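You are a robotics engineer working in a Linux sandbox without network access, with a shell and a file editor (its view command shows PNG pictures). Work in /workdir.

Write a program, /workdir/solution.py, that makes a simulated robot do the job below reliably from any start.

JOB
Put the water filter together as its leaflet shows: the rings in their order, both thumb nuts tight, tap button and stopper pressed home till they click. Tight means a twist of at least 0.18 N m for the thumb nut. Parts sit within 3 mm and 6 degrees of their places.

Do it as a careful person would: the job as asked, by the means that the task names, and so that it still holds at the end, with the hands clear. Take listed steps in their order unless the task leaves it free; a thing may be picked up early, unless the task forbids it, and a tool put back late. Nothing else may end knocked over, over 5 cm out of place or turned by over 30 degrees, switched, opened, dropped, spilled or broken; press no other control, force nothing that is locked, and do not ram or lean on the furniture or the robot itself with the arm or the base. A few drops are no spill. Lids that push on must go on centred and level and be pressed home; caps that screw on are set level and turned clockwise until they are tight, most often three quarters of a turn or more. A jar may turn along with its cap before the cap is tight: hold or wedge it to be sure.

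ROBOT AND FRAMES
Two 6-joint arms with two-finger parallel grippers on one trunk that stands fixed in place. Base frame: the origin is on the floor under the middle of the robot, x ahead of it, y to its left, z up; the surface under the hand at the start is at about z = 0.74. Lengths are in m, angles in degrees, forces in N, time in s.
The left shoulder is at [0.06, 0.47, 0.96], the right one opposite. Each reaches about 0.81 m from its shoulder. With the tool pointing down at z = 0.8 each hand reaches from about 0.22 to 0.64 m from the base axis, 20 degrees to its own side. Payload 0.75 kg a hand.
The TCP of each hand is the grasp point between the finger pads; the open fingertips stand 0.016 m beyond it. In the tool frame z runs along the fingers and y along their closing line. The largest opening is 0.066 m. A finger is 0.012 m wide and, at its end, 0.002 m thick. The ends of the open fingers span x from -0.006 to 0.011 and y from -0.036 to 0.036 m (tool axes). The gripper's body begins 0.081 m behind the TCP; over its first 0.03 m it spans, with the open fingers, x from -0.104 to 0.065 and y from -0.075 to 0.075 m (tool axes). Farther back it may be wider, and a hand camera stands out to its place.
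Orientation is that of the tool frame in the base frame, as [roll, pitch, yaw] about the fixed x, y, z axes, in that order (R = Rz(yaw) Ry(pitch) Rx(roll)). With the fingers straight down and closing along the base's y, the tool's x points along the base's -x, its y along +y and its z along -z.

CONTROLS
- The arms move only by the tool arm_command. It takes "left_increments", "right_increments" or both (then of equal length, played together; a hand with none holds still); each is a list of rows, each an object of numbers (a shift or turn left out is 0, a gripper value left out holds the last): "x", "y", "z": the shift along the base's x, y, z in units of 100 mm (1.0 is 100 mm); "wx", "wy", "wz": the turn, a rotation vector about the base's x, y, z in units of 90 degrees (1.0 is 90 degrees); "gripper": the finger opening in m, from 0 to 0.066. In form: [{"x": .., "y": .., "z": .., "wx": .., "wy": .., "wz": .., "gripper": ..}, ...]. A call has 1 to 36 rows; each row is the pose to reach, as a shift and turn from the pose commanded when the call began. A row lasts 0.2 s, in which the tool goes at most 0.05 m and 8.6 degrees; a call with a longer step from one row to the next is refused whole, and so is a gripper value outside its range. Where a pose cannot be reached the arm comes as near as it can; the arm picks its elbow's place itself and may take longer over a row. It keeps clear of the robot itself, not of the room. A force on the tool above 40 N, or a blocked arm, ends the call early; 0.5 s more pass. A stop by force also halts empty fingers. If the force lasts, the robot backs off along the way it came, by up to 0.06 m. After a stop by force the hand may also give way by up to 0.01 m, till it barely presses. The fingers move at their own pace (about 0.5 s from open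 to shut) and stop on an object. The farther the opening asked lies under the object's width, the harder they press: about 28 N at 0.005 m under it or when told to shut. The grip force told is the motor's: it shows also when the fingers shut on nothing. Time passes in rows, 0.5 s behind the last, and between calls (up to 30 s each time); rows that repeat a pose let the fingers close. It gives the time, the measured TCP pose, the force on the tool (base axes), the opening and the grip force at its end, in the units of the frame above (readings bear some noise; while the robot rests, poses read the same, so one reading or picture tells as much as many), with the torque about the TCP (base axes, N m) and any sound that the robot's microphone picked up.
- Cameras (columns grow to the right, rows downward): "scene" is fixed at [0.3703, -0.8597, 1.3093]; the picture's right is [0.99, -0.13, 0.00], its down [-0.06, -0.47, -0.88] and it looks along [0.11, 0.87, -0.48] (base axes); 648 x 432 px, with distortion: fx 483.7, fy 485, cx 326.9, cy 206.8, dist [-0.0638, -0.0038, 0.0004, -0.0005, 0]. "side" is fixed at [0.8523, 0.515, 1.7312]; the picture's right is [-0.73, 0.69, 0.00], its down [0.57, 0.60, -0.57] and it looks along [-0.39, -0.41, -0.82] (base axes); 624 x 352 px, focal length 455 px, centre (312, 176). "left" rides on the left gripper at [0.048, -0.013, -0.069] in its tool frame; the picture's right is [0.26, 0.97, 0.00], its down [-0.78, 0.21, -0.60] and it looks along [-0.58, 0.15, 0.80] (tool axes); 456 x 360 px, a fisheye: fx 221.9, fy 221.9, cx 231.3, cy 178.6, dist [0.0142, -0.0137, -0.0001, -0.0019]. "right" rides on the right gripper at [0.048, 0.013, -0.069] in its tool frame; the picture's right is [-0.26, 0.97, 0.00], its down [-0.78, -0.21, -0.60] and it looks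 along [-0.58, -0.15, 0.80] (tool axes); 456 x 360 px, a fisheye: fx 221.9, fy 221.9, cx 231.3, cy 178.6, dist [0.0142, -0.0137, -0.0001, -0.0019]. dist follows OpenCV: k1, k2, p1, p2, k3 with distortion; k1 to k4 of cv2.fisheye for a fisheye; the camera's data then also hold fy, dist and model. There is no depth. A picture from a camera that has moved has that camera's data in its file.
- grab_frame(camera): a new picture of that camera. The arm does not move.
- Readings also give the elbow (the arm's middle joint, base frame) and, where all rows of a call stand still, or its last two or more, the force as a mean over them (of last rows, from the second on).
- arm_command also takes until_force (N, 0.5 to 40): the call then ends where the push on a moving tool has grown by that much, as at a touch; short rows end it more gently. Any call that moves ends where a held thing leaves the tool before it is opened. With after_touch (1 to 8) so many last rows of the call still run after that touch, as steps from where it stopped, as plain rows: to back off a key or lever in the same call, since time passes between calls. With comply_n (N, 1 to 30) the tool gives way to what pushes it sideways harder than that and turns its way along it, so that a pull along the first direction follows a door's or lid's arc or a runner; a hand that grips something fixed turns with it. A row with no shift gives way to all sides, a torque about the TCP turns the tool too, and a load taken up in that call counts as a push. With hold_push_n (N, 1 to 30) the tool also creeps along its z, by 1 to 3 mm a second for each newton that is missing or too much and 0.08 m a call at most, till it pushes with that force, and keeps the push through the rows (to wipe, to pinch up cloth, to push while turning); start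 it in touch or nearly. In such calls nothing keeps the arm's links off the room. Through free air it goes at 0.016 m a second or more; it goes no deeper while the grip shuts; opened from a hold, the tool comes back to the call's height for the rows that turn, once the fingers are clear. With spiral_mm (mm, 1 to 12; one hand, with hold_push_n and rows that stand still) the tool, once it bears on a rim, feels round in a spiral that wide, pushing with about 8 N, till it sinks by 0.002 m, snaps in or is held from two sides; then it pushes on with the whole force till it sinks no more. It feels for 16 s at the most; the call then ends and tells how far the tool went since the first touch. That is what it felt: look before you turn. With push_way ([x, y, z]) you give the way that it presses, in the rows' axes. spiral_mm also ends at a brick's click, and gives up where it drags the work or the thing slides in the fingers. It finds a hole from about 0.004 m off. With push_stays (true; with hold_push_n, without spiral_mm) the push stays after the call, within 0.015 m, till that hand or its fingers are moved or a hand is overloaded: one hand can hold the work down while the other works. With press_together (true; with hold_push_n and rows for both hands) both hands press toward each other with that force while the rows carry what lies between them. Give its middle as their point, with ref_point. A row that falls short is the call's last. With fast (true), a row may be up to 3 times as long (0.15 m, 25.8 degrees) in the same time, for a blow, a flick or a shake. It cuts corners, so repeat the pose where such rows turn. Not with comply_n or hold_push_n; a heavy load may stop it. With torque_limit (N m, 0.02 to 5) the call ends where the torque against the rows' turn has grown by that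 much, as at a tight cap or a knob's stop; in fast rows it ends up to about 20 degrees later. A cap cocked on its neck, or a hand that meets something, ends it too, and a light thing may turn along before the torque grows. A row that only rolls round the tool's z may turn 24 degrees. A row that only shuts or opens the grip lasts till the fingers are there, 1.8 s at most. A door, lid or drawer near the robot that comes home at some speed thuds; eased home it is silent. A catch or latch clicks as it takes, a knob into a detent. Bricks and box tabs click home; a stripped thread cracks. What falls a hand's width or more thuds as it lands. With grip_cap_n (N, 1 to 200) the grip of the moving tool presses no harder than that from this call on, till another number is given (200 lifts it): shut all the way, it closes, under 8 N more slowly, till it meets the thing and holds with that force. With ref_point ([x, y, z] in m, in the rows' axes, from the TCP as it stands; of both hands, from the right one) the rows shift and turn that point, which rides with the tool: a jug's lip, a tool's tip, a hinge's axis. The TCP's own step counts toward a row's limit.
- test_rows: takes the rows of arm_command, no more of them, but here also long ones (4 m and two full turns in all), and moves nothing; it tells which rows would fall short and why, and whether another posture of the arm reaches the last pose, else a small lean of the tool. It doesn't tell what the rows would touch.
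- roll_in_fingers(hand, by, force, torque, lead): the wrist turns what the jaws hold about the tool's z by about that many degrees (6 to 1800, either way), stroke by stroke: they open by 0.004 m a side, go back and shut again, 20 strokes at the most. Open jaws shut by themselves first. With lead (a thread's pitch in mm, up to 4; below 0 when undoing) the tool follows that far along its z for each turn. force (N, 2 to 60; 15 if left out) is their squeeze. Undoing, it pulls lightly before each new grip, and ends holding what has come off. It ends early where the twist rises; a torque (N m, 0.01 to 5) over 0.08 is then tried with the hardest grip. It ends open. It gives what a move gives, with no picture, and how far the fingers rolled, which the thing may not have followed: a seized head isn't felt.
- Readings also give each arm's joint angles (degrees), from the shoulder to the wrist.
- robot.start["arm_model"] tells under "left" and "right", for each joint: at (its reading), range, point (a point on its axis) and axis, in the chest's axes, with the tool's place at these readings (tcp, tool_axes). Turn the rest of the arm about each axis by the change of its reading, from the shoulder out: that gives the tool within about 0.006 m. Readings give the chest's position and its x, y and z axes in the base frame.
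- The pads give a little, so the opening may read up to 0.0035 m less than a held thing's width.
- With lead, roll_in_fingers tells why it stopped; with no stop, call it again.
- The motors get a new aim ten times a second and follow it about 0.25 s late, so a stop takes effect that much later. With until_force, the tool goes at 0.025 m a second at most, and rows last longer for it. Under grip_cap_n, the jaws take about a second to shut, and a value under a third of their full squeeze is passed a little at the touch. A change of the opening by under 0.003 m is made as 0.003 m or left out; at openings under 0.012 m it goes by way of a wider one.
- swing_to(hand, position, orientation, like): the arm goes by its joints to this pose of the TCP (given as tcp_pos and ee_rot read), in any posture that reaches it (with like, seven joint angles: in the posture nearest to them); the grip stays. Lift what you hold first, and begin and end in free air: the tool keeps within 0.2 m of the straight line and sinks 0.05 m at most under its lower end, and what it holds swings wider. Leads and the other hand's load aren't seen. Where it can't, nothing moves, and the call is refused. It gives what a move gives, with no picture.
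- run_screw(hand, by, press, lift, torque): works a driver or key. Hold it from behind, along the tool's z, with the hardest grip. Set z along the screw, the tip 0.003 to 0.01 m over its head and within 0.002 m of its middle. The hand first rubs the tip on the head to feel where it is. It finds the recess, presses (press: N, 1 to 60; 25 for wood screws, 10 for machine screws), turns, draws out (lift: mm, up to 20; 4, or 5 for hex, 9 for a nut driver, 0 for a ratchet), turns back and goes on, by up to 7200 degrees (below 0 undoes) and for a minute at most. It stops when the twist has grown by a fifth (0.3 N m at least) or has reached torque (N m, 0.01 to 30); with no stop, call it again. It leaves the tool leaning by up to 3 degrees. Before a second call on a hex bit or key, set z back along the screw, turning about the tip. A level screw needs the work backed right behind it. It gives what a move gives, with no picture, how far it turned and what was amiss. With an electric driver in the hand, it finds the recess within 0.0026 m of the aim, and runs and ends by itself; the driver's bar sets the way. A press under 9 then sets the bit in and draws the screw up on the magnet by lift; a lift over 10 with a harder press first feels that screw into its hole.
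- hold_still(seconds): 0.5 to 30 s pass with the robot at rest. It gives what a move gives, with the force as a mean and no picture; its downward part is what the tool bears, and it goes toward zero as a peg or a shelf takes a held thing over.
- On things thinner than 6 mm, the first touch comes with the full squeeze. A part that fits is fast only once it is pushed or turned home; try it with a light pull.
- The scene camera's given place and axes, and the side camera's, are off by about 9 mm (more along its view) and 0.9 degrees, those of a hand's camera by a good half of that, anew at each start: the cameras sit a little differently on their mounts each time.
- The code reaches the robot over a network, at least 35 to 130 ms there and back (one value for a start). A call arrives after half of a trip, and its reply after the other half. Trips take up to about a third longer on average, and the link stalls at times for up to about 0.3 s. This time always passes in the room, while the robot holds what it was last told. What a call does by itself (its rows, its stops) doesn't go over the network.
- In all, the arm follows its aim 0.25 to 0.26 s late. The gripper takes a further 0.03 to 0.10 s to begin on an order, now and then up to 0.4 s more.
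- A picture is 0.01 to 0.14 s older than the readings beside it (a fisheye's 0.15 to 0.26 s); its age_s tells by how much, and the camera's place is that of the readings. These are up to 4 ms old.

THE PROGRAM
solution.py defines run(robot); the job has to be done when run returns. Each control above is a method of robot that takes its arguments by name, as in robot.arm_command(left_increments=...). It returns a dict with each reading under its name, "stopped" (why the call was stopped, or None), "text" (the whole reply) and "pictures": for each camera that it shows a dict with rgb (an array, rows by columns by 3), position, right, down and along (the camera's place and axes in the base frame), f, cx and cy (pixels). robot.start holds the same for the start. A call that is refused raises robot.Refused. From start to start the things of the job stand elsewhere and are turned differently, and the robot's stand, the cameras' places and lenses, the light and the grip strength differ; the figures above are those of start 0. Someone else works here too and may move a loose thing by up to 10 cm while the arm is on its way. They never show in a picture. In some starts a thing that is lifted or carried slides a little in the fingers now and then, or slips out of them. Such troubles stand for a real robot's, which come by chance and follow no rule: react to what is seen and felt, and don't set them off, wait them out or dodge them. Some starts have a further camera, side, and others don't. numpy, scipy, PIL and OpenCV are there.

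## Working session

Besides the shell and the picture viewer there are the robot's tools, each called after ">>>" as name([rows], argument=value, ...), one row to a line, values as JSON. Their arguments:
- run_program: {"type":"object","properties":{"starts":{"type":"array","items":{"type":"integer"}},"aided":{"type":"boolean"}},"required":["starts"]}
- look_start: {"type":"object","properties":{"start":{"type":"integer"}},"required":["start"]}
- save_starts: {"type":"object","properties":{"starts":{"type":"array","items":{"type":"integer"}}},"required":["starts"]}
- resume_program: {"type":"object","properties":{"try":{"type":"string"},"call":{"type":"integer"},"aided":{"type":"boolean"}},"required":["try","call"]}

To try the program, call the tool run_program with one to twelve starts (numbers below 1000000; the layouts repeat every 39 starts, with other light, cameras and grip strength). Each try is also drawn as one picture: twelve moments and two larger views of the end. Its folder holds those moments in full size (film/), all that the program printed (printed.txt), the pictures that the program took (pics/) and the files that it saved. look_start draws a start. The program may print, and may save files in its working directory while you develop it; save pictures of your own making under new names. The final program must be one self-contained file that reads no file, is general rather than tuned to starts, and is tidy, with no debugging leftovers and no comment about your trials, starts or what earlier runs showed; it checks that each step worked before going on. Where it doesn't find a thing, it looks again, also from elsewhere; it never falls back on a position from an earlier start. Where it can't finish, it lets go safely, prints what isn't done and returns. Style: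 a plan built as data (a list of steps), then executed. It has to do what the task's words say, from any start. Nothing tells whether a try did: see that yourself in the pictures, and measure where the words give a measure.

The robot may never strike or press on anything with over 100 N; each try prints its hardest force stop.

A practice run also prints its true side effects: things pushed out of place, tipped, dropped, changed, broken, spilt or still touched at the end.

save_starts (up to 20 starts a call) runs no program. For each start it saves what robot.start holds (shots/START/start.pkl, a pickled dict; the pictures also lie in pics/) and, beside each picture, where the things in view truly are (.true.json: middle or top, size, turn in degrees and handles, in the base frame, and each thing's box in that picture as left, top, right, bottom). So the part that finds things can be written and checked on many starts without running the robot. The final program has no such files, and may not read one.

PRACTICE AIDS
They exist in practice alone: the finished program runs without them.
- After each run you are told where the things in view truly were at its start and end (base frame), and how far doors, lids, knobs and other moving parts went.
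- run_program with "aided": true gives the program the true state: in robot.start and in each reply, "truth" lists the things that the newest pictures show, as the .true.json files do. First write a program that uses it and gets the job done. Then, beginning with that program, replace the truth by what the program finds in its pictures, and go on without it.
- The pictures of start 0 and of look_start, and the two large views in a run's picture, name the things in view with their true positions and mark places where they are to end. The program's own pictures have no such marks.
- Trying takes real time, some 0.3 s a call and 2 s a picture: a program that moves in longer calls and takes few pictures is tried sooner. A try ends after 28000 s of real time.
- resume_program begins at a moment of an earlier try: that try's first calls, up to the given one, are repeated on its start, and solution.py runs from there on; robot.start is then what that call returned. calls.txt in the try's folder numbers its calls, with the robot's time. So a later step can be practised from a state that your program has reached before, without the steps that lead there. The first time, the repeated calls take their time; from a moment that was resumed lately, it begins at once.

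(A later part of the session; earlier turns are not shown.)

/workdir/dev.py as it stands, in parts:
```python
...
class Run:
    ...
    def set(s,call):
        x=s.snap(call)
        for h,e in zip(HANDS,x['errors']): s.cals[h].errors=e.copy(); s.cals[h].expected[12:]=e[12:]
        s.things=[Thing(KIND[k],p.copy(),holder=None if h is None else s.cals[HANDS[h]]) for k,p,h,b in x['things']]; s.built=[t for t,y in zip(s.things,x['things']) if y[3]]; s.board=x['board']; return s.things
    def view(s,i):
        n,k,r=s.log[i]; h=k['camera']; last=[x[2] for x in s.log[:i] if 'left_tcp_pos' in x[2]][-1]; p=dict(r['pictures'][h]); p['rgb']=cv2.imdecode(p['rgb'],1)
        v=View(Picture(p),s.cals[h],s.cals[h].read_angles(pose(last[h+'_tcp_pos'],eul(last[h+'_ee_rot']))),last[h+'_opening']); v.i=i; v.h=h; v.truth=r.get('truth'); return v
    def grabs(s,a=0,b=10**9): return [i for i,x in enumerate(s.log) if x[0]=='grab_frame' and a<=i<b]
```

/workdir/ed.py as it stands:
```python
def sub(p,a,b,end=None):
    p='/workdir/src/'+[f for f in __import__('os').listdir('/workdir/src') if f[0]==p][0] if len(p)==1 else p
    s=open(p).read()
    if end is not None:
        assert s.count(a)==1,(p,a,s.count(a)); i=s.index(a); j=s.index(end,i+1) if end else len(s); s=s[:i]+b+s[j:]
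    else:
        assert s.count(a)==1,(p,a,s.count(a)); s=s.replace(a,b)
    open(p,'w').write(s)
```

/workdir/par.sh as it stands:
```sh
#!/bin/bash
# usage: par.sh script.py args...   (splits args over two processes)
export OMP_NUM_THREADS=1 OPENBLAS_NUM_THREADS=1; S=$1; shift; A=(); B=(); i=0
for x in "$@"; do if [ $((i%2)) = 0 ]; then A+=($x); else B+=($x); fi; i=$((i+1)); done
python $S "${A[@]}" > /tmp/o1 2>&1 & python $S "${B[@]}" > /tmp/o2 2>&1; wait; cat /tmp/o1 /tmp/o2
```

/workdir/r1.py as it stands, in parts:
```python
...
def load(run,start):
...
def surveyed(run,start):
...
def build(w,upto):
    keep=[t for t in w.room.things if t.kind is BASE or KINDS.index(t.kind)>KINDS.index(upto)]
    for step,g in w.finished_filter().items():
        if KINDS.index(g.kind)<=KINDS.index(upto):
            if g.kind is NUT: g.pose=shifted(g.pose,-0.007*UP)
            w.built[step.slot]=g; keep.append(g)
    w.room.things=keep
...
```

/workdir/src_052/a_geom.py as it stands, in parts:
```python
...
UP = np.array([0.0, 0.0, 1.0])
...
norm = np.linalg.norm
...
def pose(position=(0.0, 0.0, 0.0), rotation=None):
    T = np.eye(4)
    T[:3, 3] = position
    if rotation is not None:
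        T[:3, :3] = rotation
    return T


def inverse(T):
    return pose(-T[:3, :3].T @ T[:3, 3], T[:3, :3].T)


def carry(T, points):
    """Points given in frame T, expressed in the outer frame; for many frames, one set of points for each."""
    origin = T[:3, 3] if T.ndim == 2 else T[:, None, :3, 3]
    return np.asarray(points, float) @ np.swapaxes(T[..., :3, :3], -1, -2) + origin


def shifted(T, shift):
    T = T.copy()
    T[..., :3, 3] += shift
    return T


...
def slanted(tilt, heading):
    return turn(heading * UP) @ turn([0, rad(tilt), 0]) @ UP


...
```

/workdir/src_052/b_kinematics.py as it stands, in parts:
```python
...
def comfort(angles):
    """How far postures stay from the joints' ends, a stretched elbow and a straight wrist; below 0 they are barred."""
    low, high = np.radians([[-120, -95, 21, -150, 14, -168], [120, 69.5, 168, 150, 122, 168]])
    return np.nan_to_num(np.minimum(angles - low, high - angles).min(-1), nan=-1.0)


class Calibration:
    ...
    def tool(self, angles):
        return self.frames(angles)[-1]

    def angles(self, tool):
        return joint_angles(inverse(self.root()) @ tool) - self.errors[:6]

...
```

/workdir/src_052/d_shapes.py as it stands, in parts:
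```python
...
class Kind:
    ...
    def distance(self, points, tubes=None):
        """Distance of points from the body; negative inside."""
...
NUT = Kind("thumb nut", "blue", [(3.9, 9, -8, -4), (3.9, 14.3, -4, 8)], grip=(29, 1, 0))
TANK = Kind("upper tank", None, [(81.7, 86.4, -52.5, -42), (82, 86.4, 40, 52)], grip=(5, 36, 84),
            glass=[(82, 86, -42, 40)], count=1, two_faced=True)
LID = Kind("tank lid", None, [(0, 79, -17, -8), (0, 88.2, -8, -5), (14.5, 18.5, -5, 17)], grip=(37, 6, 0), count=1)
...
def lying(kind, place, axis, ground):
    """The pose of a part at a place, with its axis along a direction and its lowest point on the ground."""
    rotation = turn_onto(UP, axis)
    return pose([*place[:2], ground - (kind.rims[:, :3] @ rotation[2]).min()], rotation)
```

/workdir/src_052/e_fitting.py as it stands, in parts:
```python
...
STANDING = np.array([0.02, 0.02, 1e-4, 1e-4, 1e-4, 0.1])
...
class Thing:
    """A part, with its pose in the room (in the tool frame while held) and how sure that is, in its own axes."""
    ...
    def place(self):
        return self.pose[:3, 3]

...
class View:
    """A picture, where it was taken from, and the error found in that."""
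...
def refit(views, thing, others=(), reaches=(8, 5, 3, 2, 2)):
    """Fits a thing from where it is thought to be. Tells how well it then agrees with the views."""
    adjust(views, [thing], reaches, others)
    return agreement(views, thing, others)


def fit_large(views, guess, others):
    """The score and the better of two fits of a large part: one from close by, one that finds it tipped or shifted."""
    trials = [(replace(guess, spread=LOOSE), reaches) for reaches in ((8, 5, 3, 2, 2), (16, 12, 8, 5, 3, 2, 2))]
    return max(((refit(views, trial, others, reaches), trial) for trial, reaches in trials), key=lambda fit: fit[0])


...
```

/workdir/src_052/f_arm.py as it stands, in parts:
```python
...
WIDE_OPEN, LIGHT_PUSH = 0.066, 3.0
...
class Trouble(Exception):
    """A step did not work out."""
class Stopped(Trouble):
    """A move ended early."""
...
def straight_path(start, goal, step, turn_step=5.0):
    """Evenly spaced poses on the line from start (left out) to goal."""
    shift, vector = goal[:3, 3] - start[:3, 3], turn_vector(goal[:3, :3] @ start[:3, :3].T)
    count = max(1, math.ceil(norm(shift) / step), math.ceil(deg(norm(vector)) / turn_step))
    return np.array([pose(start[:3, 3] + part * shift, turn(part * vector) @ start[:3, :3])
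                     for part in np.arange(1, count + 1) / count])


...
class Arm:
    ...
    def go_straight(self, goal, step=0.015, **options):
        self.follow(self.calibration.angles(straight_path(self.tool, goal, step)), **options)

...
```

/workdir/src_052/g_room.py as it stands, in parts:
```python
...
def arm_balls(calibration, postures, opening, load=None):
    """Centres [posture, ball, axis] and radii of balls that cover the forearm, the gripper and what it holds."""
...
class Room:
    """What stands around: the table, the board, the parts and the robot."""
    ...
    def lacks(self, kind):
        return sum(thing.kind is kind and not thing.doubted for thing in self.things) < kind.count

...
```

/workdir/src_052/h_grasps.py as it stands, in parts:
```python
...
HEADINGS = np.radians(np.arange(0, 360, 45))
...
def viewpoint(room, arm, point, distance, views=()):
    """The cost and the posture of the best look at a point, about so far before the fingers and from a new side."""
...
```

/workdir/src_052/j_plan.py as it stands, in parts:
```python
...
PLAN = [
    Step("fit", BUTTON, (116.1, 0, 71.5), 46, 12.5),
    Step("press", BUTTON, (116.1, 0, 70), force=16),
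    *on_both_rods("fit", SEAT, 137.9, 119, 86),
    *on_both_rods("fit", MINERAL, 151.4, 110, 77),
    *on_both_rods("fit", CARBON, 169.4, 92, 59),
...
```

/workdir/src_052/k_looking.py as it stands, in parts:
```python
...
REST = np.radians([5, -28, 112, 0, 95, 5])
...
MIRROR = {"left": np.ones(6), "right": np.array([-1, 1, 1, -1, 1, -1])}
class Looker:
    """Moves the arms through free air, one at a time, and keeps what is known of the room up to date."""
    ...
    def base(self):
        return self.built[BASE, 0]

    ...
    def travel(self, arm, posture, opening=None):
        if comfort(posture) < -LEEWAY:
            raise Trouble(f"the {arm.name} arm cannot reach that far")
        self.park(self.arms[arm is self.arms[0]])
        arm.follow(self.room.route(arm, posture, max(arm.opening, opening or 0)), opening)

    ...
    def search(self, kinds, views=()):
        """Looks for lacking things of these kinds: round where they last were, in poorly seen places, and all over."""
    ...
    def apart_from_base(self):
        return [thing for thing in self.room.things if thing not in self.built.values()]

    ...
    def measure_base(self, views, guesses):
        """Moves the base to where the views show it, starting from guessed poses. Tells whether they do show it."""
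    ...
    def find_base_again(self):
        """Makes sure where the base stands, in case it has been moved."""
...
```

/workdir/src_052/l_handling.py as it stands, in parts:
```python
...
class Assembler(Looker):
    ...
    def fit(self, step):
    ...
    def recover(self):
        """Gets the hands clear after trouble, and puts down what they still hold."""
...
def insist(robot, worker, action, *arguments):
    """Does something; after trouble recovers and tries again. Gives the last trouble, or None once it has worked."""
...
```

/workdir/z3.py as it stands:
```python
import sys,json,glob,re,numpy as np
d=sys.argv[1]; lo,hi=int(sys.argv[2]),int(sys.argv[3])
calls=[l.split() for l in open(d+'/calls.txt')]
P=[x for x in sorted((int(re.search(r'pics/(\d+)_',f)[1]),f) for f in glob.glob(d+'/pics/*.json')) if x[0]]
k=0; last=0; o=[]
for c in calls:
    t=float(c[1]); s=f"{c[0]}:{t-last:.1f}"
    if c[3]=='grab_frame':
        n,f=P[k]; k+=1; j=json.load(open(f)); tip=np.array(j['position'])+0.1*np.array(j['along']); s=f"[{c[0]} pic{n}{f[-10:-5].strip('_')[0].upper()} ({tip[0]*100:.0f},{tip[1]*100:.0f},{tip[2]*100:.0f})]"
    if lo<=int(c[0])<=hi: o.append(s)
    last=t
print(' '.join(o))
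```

```bash
cd /workdir && cat > r2.py <<'E'
from dev import *
for d in sys.argv[1:]:
    try:
        R=Run(d); out=[]
        for kind in (TANK,LID):
            first=[x for x in R.snaps if any(k==kind.name and b for k,p,h,b in x['things'])][0]['call']
            things=R.set(first); g=R.grabs(0,first+1)[-2:]; vs=[R.view(i) for i in g]
            tank=[t for t in things if t.kind is TANK][0]; goal=pose(carry(tank.pose,[0,0,0.0616]))
            others=[t for t in things if t.kind is not LID]
            s,lid=fit_large(vs,Thing(LID,goal),others); txt=f"{'open' if kind is TANK else 'LID '} {s:.2f} {((lid.pose-goal)[:3,3]*1e3).round(1)}"
            if kind is LID:
                sh=[fit_large(vs,Thing(LID,shifted(goal,[x,y,-0.004])),others)[0] for x,y in ((0.007,0),(0,-0.012),(-0.014,0.014))]; txt+=f' from aside {np.round(sh,2)}'
            out.append(txt)
        print(d[5:],' | '.join(out),flush=True)
    except Exception as e: print(d,'ERR',repr(e))
E
timeout 500 ./par.sh r2.py runs/051_start* runs/048_start* runs/047_start*
```

```text
051_start313 open 0.31 [ 0.8 -1.8 -3.1] | LID  0.56 [ 0.8  1.6 -0.1] from aside [0.56 0.56 0.27]
051_start316 open 0.34 [ 2.6  0.5 -4.7] | LID  0.66 [-0.2  0.2 -0.4] from aside [0.66 0.65 0.23]
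051_start332 open 0.28 [ 1.6 -0.3 -2.9] | LID  0.60 [0.5 0.4 0.3] from aside [0.6  0.6  0.23]
051_start334 open 0.30 [ 0.7 -1.6 -4.2] | LID  0.37 [-0.1  1.1  3.3] from aside [0.37 0.37 0.23]
051_start343 open 0.39 [ 0.8 -2.  -4.8] | LID  0.60 [ 1.5  0.3 -0.9] from aside [0.6  0.6  0.22]
051_start356 open 0.31 [ 0.8 -1.4 -4.3] | LID  0.54 [ 0.5 -0.2 -0.4] from aside [0.54 0.53 0.22]
048_start273 open 0.37 [ 1.9 -1.2 -5. ] | LID  0.54 [-0.1 -0.6 -0.2] from aside [0.54 0.46 0.41]
048_start276 open 0.27 [-4.  -1.4  0.9] | LID  0.62 [-0.8 -1.  -0.2] from aside [0.62 0.62 0.34]
048_start281 open 0.27 [ 2.7 -0.2 -3.6] | LID  0.63 [ 0.6 -0.3 -0.5] from aside [0.63 0.63 0.2 ]
048_start286 open 0.33 [-1.9  0.  -4.9] | LID  0.59 [0.5 1.1 0.5] from aside [0.59 0.59 0.36]
048_start288 open 0.35 [ 0.5 -1.8 -4. ] | LID  0.66 [ 0.1  0.5 -0.4] from aside [0.66 0.66 0.66]
048_start291 open 0.34 [ 2.5  1.3 -5.1] | LID  0.53 [ 0.3  0.4 -0.3] from aside [0.53 0.53 0.21]
047_start235 open 0.27 [ 0.1 -1.4 -1.3] | LID  0.55 [ 0.  -0.  -0.4] from aside [0.55 0.55 0.36]
047_start241 open 0.32 [ 2.1 -0.5 -5.4] | LID  0.63 [ 1.8  0.7 -0.6] from aside [0.63 0.63 0.24]
047_start246 open 0.35 [ 1.7 -1.8 -7.9] | LID  0.67 [ 0.5  0.4 -0.1] from aside [0.67 0.67 0.51]
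047_start254 open 0.31 [ 2.5  0.6 -4.9] | LID  0.59 [1.2 1.  0. ] from aside [0.59 0.59 0.23]
047_start258 open 0.29 [-1.2  0.  -4.8] | LID  0.64 [-0.9 -0.8  0. ] from aside [0.64 0.64 0.43]
047_start271 open 0.32 [-1.   1.5  2.9] | LID  0.55 [ 0.2 -0.4 -0.9] from aside [0.55 0.55 0.21]
051_start314 open 0.33 [ 1.7 -1.3 -5.9] | LID  0.65 [-0.1 -0.2 -1.5] from aside [0.65 0.65 0.27]
051_start321 open 0.40 [ 1.9 -1.5 -5.3] | LID  0.61 [-0.6 -0.  -1.1] from aside [0.61 0.61 0.61]
051_start333 open 0.43 [ 2.1 -1.4 -5.3] | LID  0.43 [-0.4 -0.1 -0.5] from aside [0.43 0.43 0.29]
051_start336 open 0.32 [-1.8 -1.3 -5.5] | LID  0.61 [ 0.1 -0.1 -0.2] from aside [0.61 0.61 0.61]
051_start350 open 0.40 [ 1.6 -1.3 -5.1] | LID  0.65 [-0.1  0.3 -0.6] from aside [0.65 0.65 0.29]
051_start358 open 0.33 [ 2.  -1.5 -5.6] | LID  0.59 [ 1.2  1.3 -0.3] from aside [0.59 0.59 0.22]
048_start275 open 0.35 [ 2.  -1.1 -5.2] | LID  0.65 [ 0.2 -0.3 -0.6] from aside [0.65 0.65 0.37]
048_start277 open 0.32 [ 2.8  0.3 -5.1] | LID  0.63 [ 0.5  0.7 -0.8] from aside [0.63 0.63 0.25]
048_start283 open 0.40 [ 1.4 -1.6 -6.2] | LID  0.60 [-0.2  0.1 -0.3] from aside [0.6 0.6 0.6]
048_start287 open 0.28 [ 0.6 -2.  -4. ] | LID  0.61 [ 0.4  0.6 -0.4] from aside [0.61 0.61 0.58]
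048_start289 open 0.32 [-2.3 -2.  -1. ] | LID  0.63 [ 0.1 -0.  -0.5] from aside [0.63 0.53 0.63]
048_start292 open 0.26 [ 1.6  0.5 -4.8] | LID  0.58 [ 0.5  0.7 -0.2] from aside [0.58 0.58 0.4 ]
047_start239 open 0.32 [ 0.7 -1.6 -4.4] | LID  0.66 [ 1.   0.4 -0.6] from aside [0.66 0.66 0.24]
047_start243 open 0.34 [-1.7 -1.3 -2.1] | LID  0.58 [ 0.7  0.5 -1. ] from aside [0.58 0.58 0.33]
047_start251 open 0.33 [-1.7  0.5 -5.6] | LID  0.66 [ 0.2  0.2 -0.1] from aside [0.66 0.66 0.66]
047_start256 open 0.38 [ 1.5 -1.5 -5.1] | LID  0.62 [ 1.   0.8 -0.3] from aside [0.62 0.62 0.24]
047_start265 open 0.39 [ 1.3 -1.6 -4.9] | LID  0.63 [ 0.5 -0.7 -0.9] from aside [0.63 0.63 0.24]
047_start272 open 0.28 [-0.1 -1.7 -1.5] | LID  0.59 [ 0.   0.1 -0.3] from aside [0.59 0.59 0.23]
```

```bash
cd /workdir && cat > edit4.py <<'E'
from ed import sub
sub('k','''    def assembly(self, spread):''','''    def search_on_tank(self):
        """Looks for a lost lid on the fitted tank, where it would hide what the base is known by."""
        if (TANK, 0) in self.built and self.room.lacks(LID):
            rim = self.built[TANK, 0].place + TANK.top * UP
            views = self.look_at(rim + 0.03 * UP, 0.035 + LID.radius, 3)
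            places = [rim, *(rim + aside * slanted(90, heading) for aside in (0.018, 0.036) for heading in HEADINGS)]
            guesses = [Thing(LID, lying(LID, place, UP, rim[2] - 0.003)) for place in places]
            score, lid = max((fit_large(views, guess, self.room.things) for guess in guesses), key=lambda fit: fit[0])
            if score > 0.5:
                self.room.things.append(lid)

    def assembly(self, spread):''')
sub('l','''                worker.recover()
                worker.find_base_again()''','''                worker.recover()
                worker.search_on_tank()
                worker.find_base_again()''')
E
python edit4.py && diff -ru src_052 src; cat > r3.py <<'E'
from dev import *
import types
class W(Looker):
    def __init__(s,things,views,off):
        s.room=Room([]); s.room.things=[t for t in things if t.kind is not LID]; s.views=views
        tank=[t for t in things if t.kind is TANK][0]; s.built={(TANK,0):Thing(TANK,shifted(tank.pose,off))}
    def look_at(s,*a): return s.views
best=[0]
_f=fit_large
def fit_large(*a):
    r=_f(*a); best[0]=max(best[0],r[0]); return r
Looker.search_on_tank.__globals__['fit_large']=fit_large
for d in sys.argv[1:]:
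    R=Run(d); out=[]; t0=time.time()
    for kind,off in ((TANK,[0,0,0]),(LID,[0,0,0]),(LID,[0.022,-0.02,0])):
        first=[x for x in R.snaps if any(k==kind.name and b for k,p,h,b in x['things'])][0]['call']
        things=R.set(first); vs=[R.view(i) for i in R.grabs(0,first+1)[-2:]]
        goal=carry([t for t in things if t.kind is TANK][0].pose,[0,0,0.0616])
        w=W(things,vs,np.array(off)); best[0]=0; w.search_on_tank(); lid=[t for t in w.room.things if t.kind is LID]
        out.append(f"{'open' if kind is TANK else 'lid'} {best[0]:.2f} "+(f'found {norm(lid[0].place-goal)*1e3:.1f}mm' if lid else 'none'))
    print(d[5:],' | '.join(out),f'{time.time()-t0:.0f}s',flush=True)
E
timeout 550 ./par.sh r3.py runs/051_start* runs/048_start* runs/047_start*
```

```text
diff -ru src_052/k_looking.py src/k_looking.py
--- src_052/k_looking.py	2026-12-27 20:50:01.398419436 +0000
+++ src/k_looking.py	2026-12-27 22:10:10.200404218 +0000
@@ -163,6 +163,17 @@
                     if self.room.lacks(kind):
                         self.inspect(Thing(kind, lying(kind, place, UP, level)))
 
+    def search_on_tank(self):
+        """Looks for a lost lid on the fitted tank, where it would hide what the base is known by."""
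+        if (TANK, 0) in self.built and self.room.lacks(LID):
+            rim = self.built[TANK, 0].place + TANK.top * UP
+            views = self.look_at(rim + 0.03 * UP, 0.035 + LID.radius, 3)
+            places = [rim, *(rim + aside * slanted(90, heading) for aside in (0.018, 0.036) for heading in HEADINGS)]
+            guesses = [Thing(LID, lying(LID, place, UP, rim[2] - 0.003)) for place in places]
+            score, lid = max((fit_large(views, guess, self.room.things) for guess in guesses), key=lambda fit: fit[0])
+            if score > 0.5:
+                self.room.things.append(lid)
+
     def assembly(self, spread):
         """The base and what is built on it, as one thing."""
         places = carry(inverse(self.base.pose), [part.place for part in self.built.values()])
diff -ru src_052/l_handling.py src/l_handling.py
--- src_052/l_handling.py	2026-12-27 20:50:01.398474586 +0000
+++ src/l_handling.py	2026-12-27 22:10:10.200682749 +0000
@@ -428,6 +428,7 @@
         try:
             if trouble:
                 worker.recover()
+                worker.search_on_tank()
                 worker.find_base_again()
                 worker.find_lost()
             action(*arguments)
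051_start313 open 0.27 none | lid 0.56 found 1.8mm | lid 0.56 found 1.8mm 3s
051_start316 open 0.32 none | lid 0.66 found 0.4mm | lid 0.66 found 0.5mm 3s
051_start332 open 0.30 none | lid 0.60 found 0.7mm | lid 0.60 found 0.7mm 3s
051_start334 open 0.27 none | lid 0.38 none | lid 0.40 none 3s
051_start343 open 0.39 none | lid 0.60 found 1.8mm | lid 0.60 found 1.8mm 3s
051_start356 open 0.31 none | lid 0.54 found 0.7mm | lid 0.54 found 0.6mm 3s
048_start273 open 0.37 none | lid 0.55 found 0.5mm | lid 0.55 found 0.4mm 4s
048_start276 open 0.28 none | lid 0.62 found 1.3mm | lid 0.62 found 1.3mm 4s
048_start281 open 0.25 none | lid 0.63 found 0.9mm | lid 0.63 found 0.8mm 4s
048_start286 open 0.32 none | lid 0.59 found 1.3mm | lid 0.59 found 1.3mm 3s
048_start288 open 0.32 none | lid 0.66 found 0.6mm | lid 0.66 found 0.6mm 3s
048_start291 open 0.28 none | lid 0.53 found 0.6mm | lid 0.53 found 0.6mm 3s
047_start235 open 0.24 none | lid 0.55 found 0.4mm | lid 0.55 found 0.4mm 3s
047_start241 open 0.26 none | lid 0.63 found 2.0mm | lid 0.63 found 2.0mm 3s
047_start246 open 0.26 none | lid 0.68 found 0.6mm | lid 0.68 found 0.6mm 3s
047_start254 open 0.31 none | lid 0.59 found 1.4mm | lid 0.59 found 1.5mm 4s
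047_start258 open 0.24 none | lid 0.64 found 1.3mm | lid 0.64 found 1.2mm 3s
047_start271 open 0.32 none | lid 0.55 found 1.0mm | lid 0.55 found 1.0mm 3s
051_start314 open 0.27 none | lid 0.65 found 1.5mm | lid 0.65 found 1.5mm 4s
051_start321 open 0.28 none | lid 0.61 found 1.2mm | lid 0.61 found 1.2mm 3s
051_start333 open 0.31 none | lid 0.43 none | lid 0.43 none 4s
051_start336 open 0.27 none | lid 0.61 found 0.3mm | lid 0.61 found 0.3mm 4s
051_start350 open 0.33 none | lid 0.65 found 0.6mm | lid 0.65 found 0.6mm 4s
051_start358 open 0.31 none | lid 0.59 found 1.8mm | lid 0.59 found 1.8mm 4s
048_start275 open 0.36 none | lid 0.65 found 0.7mm | lid 0.65 found 0.7mm 4s
048_start277 open 0.31 none | lid 0.63 found 1.2mm | lid 0.63 found 1.2mm 4s
048_start283 open 0.38 none | lid 0.60 found 0.4mm | lid 0.60 found 0.4mm 4s
048_start287 open 0.28 none | lid 0.61 found 0.8mm | lid 0.61 found 0.8mm 4s
048_start289 open 0.28 none | lid 0.64 found 0.5mm | lid 0.64 found 0.4mm 4s
048_start292 open 0.26 none | lid 0.58 found 0.9mm | lid 0.58 found 0.9mm 4s
047_start239 open 0.32 none | lid 0.66 found 1.2mm | lid 0.66 found 1.2mm 4s
047_start243 open 0.30 none | lid 0.58 found 1.3mm | lid 0.58 found 1.3mm 4s
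047_start251 open 0.32 none | lid 0.66 found 0.3mm | lid 0.66 found 0.3mm 4s
047_start256 open 0.39 none | lid 0.62 found 1.3mm | lid 0.62 found 1.3mm 3s
047_start265 open 0.26 none | lid 0.63 found 1.3mm | lid 0.63 found 1.3mm 3s
047_start272 open 0.26 none | lid 0.59 found 0.3mm | lid 0.59 found 0.3mm 3s
```

```bash
cd /workdir && cat > r4.py <<'E'
from r1 import *
class DArm(Arm):
    def __init__(s,a): s.name,s.calibration=a.name,a.calibration; s.angles=REST*MIRROR[a.name]; s.opening=WIDE_OPEN; s.held=None; s.clicked=True; s.reply={}; s.want=0
    def follow(s,postures,grip=None,**k):
        if comfort(postures).min()<-s.leeway: raise Trouble("cannot go that way")
        if TRUE and not s.held and WATCH[0]:
            P,r=arm_balls(s.calibration,postures,s.opening,None); GAP.append((LID.distance(carry(inverse(TRUE[0].pose),P))-r).min())
        s.angles=postures[-1]; s.opening=s.opening if grip is None else grip
    def close_in(s,goal,point,way=-UP):
        WATCH[0]=WATCH[0] and not TRUE
        s.follow(s.calibration.angles(np.vstack([straight_path(s.tool,shifted(goal,-0.03*way),0.01),straight_path(shifted(goal,-0.03*way),goal,0.004)]))); return 0
    def lower(s,h): s.go_straight(shifted(s.tool,(h-s.tool[2,3])*UP)); return 0
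    def relax(s): pass
    def set_grip(s,o): s.opening=o or s.want
    def look(s): return None
for new in (False,True):
    w0,V,view=surveyed('runs/052_start377',377); build(w0,TANK)
    w0.measure_base([view(n) for n in (1158,1160,1163,1165,1168)],[w0.base.pose])
    sets=[(1176,1180,1183,1186,1189),(1244,1247,1250,1253,1256),(1312,1315,1318,1322,1326)]; EV=[]; TRUE=[]; GAP=[]; WATCH=[True]
    class H(Assembler):
        def __init__(s): s.room=w0.room; s.arms=s.room.arms=[DArm(a) for a in w0.arms]; s.built=w0.built; s.last_seen=[]; s.n=0; s.slipped=False
        def look_at(s,p,d,count=2,arms=None):
            got=[]
            for _ in range(count):
                _,posture,arm=min([(*viewpoint(s.room,a,p,d,got),a) for a in s.arms if not a.held],key=lambda c:c[0])
                if posture is not None: s.travel(arm,posture,WIDE_OPEN); got.append(View(None,arm.calibration,arm.angles,arm.opening))
            s.n+=1; EV.append(f'look{len(got)}'); return [view(n) for n in sets[s.n%3][:len(got)]]
        def tour(s): raise Trouble('base not seen -> tour')
        def inspect(s,t):
            if not s.slipped or t.kind is not LID: return t
            r=super().inspect(t); EV.append(f'inspect:{r is not None}'); return r
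        def confirm(s,arm,t): arm.want=t.kind.width-0.001; return np.zeros(3)
        def see_in_hand(s,a,v): pass
        def base_stands(s,v): return True
        def pick(s,t,m): EV.append(f'pick {t.kind.name} at {t.place.round(3)} {m.arm.name} cost{m.cost:.1f} final={m.stop.final}'); super().pick(t,m)
        def line_up(s,arm,step,o):
            if not s.slipped:
                s.slipped=True; arm.opening=0.0; WATCH[0]=False; s.slip=True
                raise Stopped('slipped')
            return super().line_up(arm,step,o)
        def recover(s):
            super().recover()
            if not TRUE: TRUE.append(Thing(LID,pose(s.goal(PLAN[-3],[]).pose[:3,3]+[0.001,-0.0064,0.0035]))); WATCH[0]=True
        def search_on_tank(s):
            if new: super().search_on_tank(); EV.append(f'on_tank:{not s.room.lacks(LID)}')
        def check(s,step,part,v): EV.append(f'placed {norm(part.place-s.goal(step,[]).pose[:3,3])*1e3:.1f}mm'); part.pose=s.goal(step,[]).pose
    w=H(); t=insist(types.SimpleNamespace(Refused=KeyboardInterrupt),w,w.fit,PLAN[-3])
    print('NEW' if new else 'OLD','->',t,'|',EV,'least gap to fallen lid before re-pick %.0f mm'%(min(GAP)*1e3))
w0,V,view=surveyed('runs/052_start377',377); build(w0,NUT); w0.room.things=[t for t in w0.room.things if t.kind not in (TANK,LID)]
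print('tank on but unknown: base score',round(refit([view(n) for n in (1158,1160,1163,1165,1168)],w0.assembly(STANDING),w0.apart_from_base()),2))
E
timeout 500 python r4.py
```

```text
OLD -> base not seen -> tour | ['pick tank lid at [ 0.56 -0.35  0.77] right cost0.5 final=True', 'look5', 'look5', 'look5', 'look5', 'look5', 'look5', 'look5'] least gap to fallen lid before re-pick 7 mm
NEW -> None | ['pick tank lid at [ 0.56 -0.35  0.77] right cost0.5 final=True', 'look3', 'on_tank:True', 'look5', 'look2', 'inspect:True', 'pick tank lid at [ 0.48 -0.08  1.  ] right cost0.4 final=True', 'placed 0.0mm'] least gap to fallen lid before re-pick 19 mm
tank on but unknown: base score 0.45
```

```bash
cd /workdir && for d in runs/052_start*; do echo "$d $(grep -vc ' s arm_command$\| s grab_frame$' $d/calls.txt) $(cat $d/printed.txt | cut -c1-50)"; done; grep -hv ' s arm_command$\| s grab_frame$' runs/052_start*/calls.txt | head -20
```

```text
runs/052_start360 0 The filter is put together.
runs/052_start362 0 The filter is put together.
runs/052_start365 0 The filter is put together.
runs/052_start367 0 The filter is put together.
runs/052_start370 0 The filter is put together.
runs/052_start377 0 Stopped, because the filter's base is not where it
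runs/052_start381 0 The filter is put together.
runs/052_start386 0 The filter is put together.
runs/052_start390 0 The filter is put together.
runs/052_start393 0 The filter is put together.
runs/052_start395 0 The filter is put together.
runs/052_start396 0 The filter is put together.
```

```bash
cd /workdir && cat > r5.py <<'E'
import sys,json,glob,re,numpy as np
for d in sorted(glob.glob('runs/052_start*')):
    calls=[l.split() for l in open(d+'/calls.txt')]
    P=[x for x in sorted((int(re.search(r'pics/(\d+)_',f)[1]),f) for f in glob.glob(d+'/pics/*.json')) if x[0]]
    k=0; last=0; seq=[]
    for c in calls:
        t=float(c[1])
        if c[3]=='grab_frame':
            n,f=P[k]; k+=1; j=json.load(open(f)); seq.append(('p',n,np.array(j['position'])+0.1*np.array(j['along']),t))
        else: seq.append(('m',int(c[0]),t-last,t))
        last=t
    pics=[(i,s) for i,s in enumerate(seq) if s[0]=='p']; ev=[]
    # runs of pictures with only long moves between them: base looks, searches, tours
    run=[]
    for (i,a),(j,b) in zip(pics,pics[1:]):
        ms=[s[2] for s in seq[i+1:j]]
        if ms and ms[-1]>2.2 and len(ms)<=5: run=run or [a]; run.append(b)
        else:
            if len(run)>=7 and run[0][1]>40: ev.append(f"pics {run[0][1]}-{run[-1][1]} n={len(run)} t={run[0][3]:.0f} z={np.median([r[2][2] for r in run]):.2f}")
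            run=[]
    print(d[9:],len(P),'|',' ; '.join(ev))
E
python r5.py
```

```text
start360 248 | pics 138-160 n=8 t=252 z=1.00 ; pics 1194-1216 n=9 t=2111 z=1.02 ; pics 1276-1302 n=11 t=2270 z=0.90 ; pics 1315-1331 n=7 t=2360 z=1.04
start362 238 | pics 1164-1182 n=8 t=2110 z=1.00 ; pics 1244-1259 n=7 t=2259 z=1.03
start365 241 | pics 581-594 n=7 t=936 z=1.02 ; pics 832-851 n=9 t=1315 z=0.81 ; pics 1221-1241 n=9 t=2220 z=1.02
start367 203 | pics 1026-1047 n=8 t=1918 z=0.99 ; pics 1130-1145 n=7 t=2083 z=1.03
start370 212 | pics 1093-1111 n=8 t=1943 z=1.00 ; pics 1143-1173 n=11 t=2035 z=0.89 ; pics 1186-1203 n=7 t=2138 z=1.03
start377 400 | pics 1153-1168 n=7 t=2173 z=1.03 ; pics 1176-1498 n=138 t=2241 z=1.03
start381 245 | pics 629-667 n=13 t=945 z=0.98 ; pics 1032-1050 n=7 t=1725 z=1.01 ; pics 1220-1240 n=8 t=2203 z=0.99 ; pics 1305-1319 n=7 t=2358 z=1.03
start386 201 | pics 1134-1149 n=7 t=1968 z=1.03
start390 206 | pics 1054-1075 n=8 t=1934 z=1.01 ; pics 1131-1148 n=7 t=2069 z=1.03
start393 214 | pics 1121-1141 n=10 t=2089 z=0.90 ; pics 1154-1169 n=7 t=2154 z=1.03
start395 286 | pics 141-168 n=10 t=266 z=0.98 ; pics 332-360 n=11 t=632 z=0.92 ; pics 603-622 n=9 t=1079 z=0.81 ; pics 1219-1237 n=7 t=2117 z=1.02 ; pics 1406-1426 n=9 t=2582 z=1.00 ; pics 1442-1470 n=11 t=2662 z=0.99 ; pics 1535-1550 n=7 t=2857 z=1.03
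start396 216 | pics 123-145 n=8 t=265 z=1.00 ; pics 1200-1217 n=7 t=2260 z=1.04
```

View /workdir/runs/052_start395/film.png

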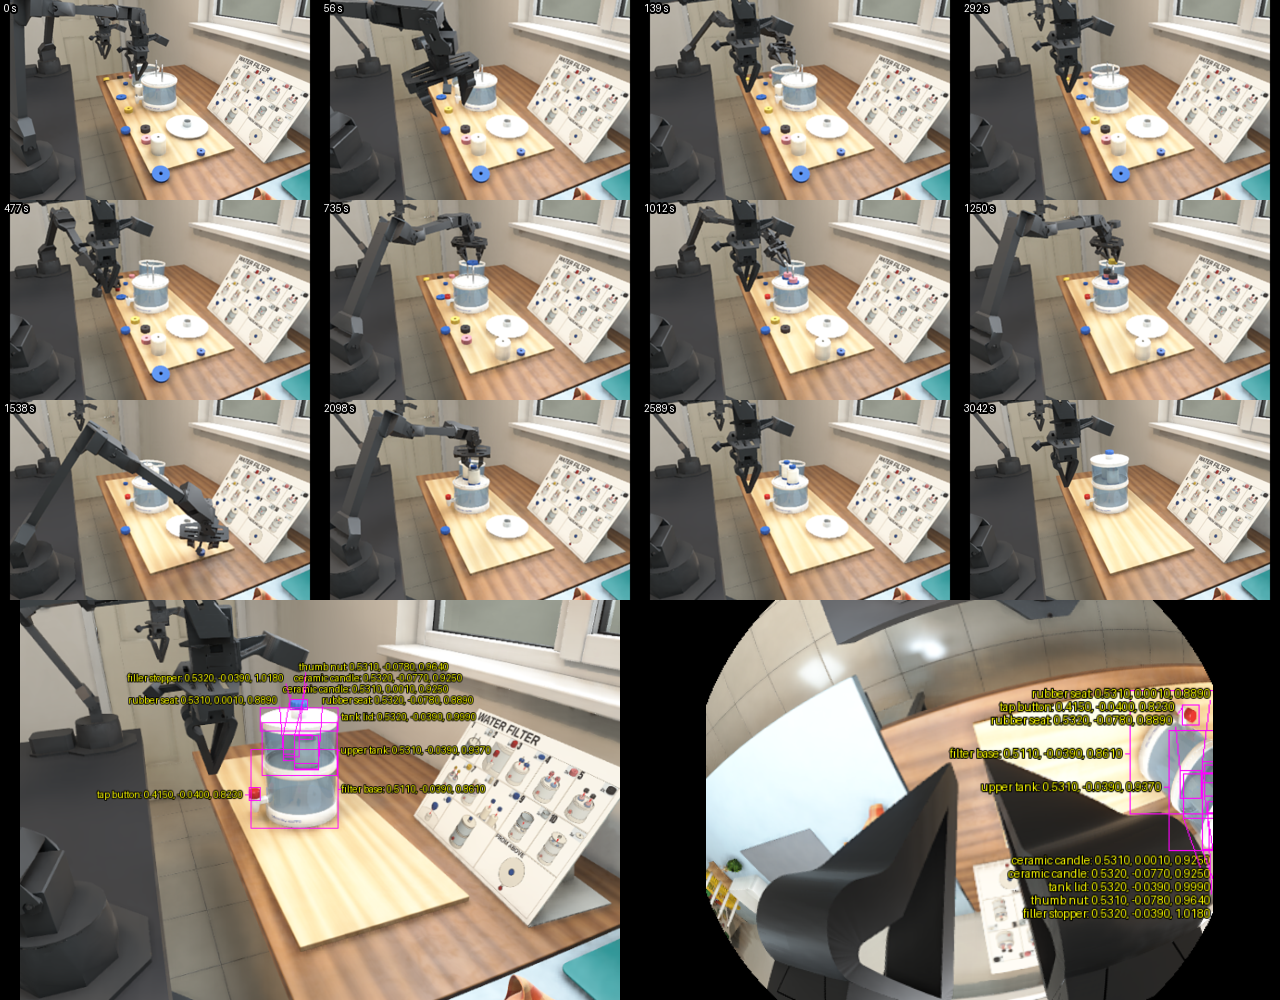

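```bash
cd /workdir && cat > r6.py <<'E'
import sys,glob,re,cv2,numpy as np
rows=[]
for a in sys.argv[2:]:
    s,n=map(int,a.split(':')); F=sorted((int(re.search(r'pics/(\d+)_',f)[1]),f) for f in glob.glob(f'runs/052_start{s}/pics/*.png')); i=[x[0] for x in F].index(n); ims=[]
    for m,f in F[i-2:i+4]:
        im=cv2.resize(cv2.imread(f),(304,240)); cv2.putText(im,f'{s} {f.split("/")[-1][:-4]}',(4,16),0,0.55,(0,200,0),2); ims.append(im)
    rows.append(np.hstack(ims))
cv2.imwrite(sys.argv[1],np.vstack(rows))
E
python r6.py v/a.png 395:332 395:603 395:1406 395:1442 381:629 && python r6.py v/b.png 365:581 365:832 360:1276 370:1143 393:1121; python z3.py runs/052_start395 255 310; echo; python z3.py runs/052_start395 1325 1410
```

```text
255:1.0 256:0.8 257:0.8 258:0.8 [259 pic298L (43,-4,85)] 260:2.3 261:1.7 262:1.0 263:1.4 264:2.0 [265 pic304L (42,-4,88)] 266:5.0 267:4.2 268:4.4 269:3.8 [270 pic310R (44,-3,89)] 271:1.6 272:1.8 273:0.8 274:1.0 275:1.0 276:1.0 277:0.8 278:0.8 279:0.8 280:2.2 281:1.7 282:1.0 283:2.0 284:6.2 285:0.9 286:1.0 287:1.2 288:1.4 289:1.2 290:4.5 [291 pic332R (49,-9,103)] 292:4.7 293:4.7 [294 pic335L (52,5,100)] 295:4.7 296:5.8 [297 pic338R (48,-9,103)] 298:5.9 299:4.0 300:3.8 [301 pic343L (42,-7,102)] 302:4.5 303:4.4 [304 pic346L (49,6,99)] 305:5.8 306:3.5 [307 pic349R (41,-52,79)] 308:4.2 [309 pic351R (43,-49,82)] 310:3.9

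1325:1.1 1326:1.4 1327:3.6 1328:1.4 [1329 pic1396R (53,1,97)] 1330:5.2 1331:1.4 1332:2.4 1333:1.4 [1334 pic1401R (53,1,96)] 1335:2.7 1336:1.2 1337:2.6 1338:2.0 [1339 pic1406R (53,2,102)] 1340:2.9 [1341 pic1408R (49,-10,103)] 1342:4.6 1343:4.7 [1344 pic1412L (52,5,100)] 1345:4.6 1346:5.9 [1347 pic1415R (49,-9,103)] 1348:5.9 1349:6.4 [1350 pic1418L (44,-1,103)] 1351:6.5 [1352 pic1420L (50,5,99)] 1353:4.3 [1354 pic1422L (66,41,94)] 1355:3.1 [1356 pic1424L (63,32,96)] 1357:4.8 [1358 pic1426L (73,43,89)] 1359:2.0 1360:0.8 1361:1.0 1362:1.0 1363:1.0 1364:0.8 1365:0.8 1366:0.8 1367:1.4 1368:2.4 1369:1.0 1370:1.4 1371:2.2 1372:4.5 1373:4.6 [1374 pic1442R (49,-9,103)] 1375:4.7 1376:4.6 [1377 pic1445L (51,5,100)] 1378:4.7 1379:5.8 [1380 pic1448R (48,-9,103)] 1381:5.9 1382:4.0 1383:3.8 [1384 pic1452L (41,-6,102)] 1385:4.9 1386:4.6 [1387 pic1455L (49,6,99)] 1388:5.2 [1389 pic1457L (60,50,96)] 1390:4.9 [1391 pic1459L (56,27,98)] 1392:4.2 1393:6.0 [1394 pic1463R (49,8,104)] 1395:7.4 1396:3.8 [1397 pic1466L (63,41,95)] 1398:4.9 [1399 pic1468L (63,32,95)] 1400:4.3 [1401 pic1470L (64,44,89)] 1402:2.0 1403:0.8 1404:1.0 1405:1.0 1406:1.0 1407:0.8 1408:0.8 1409:0.8 1410:0.8
```

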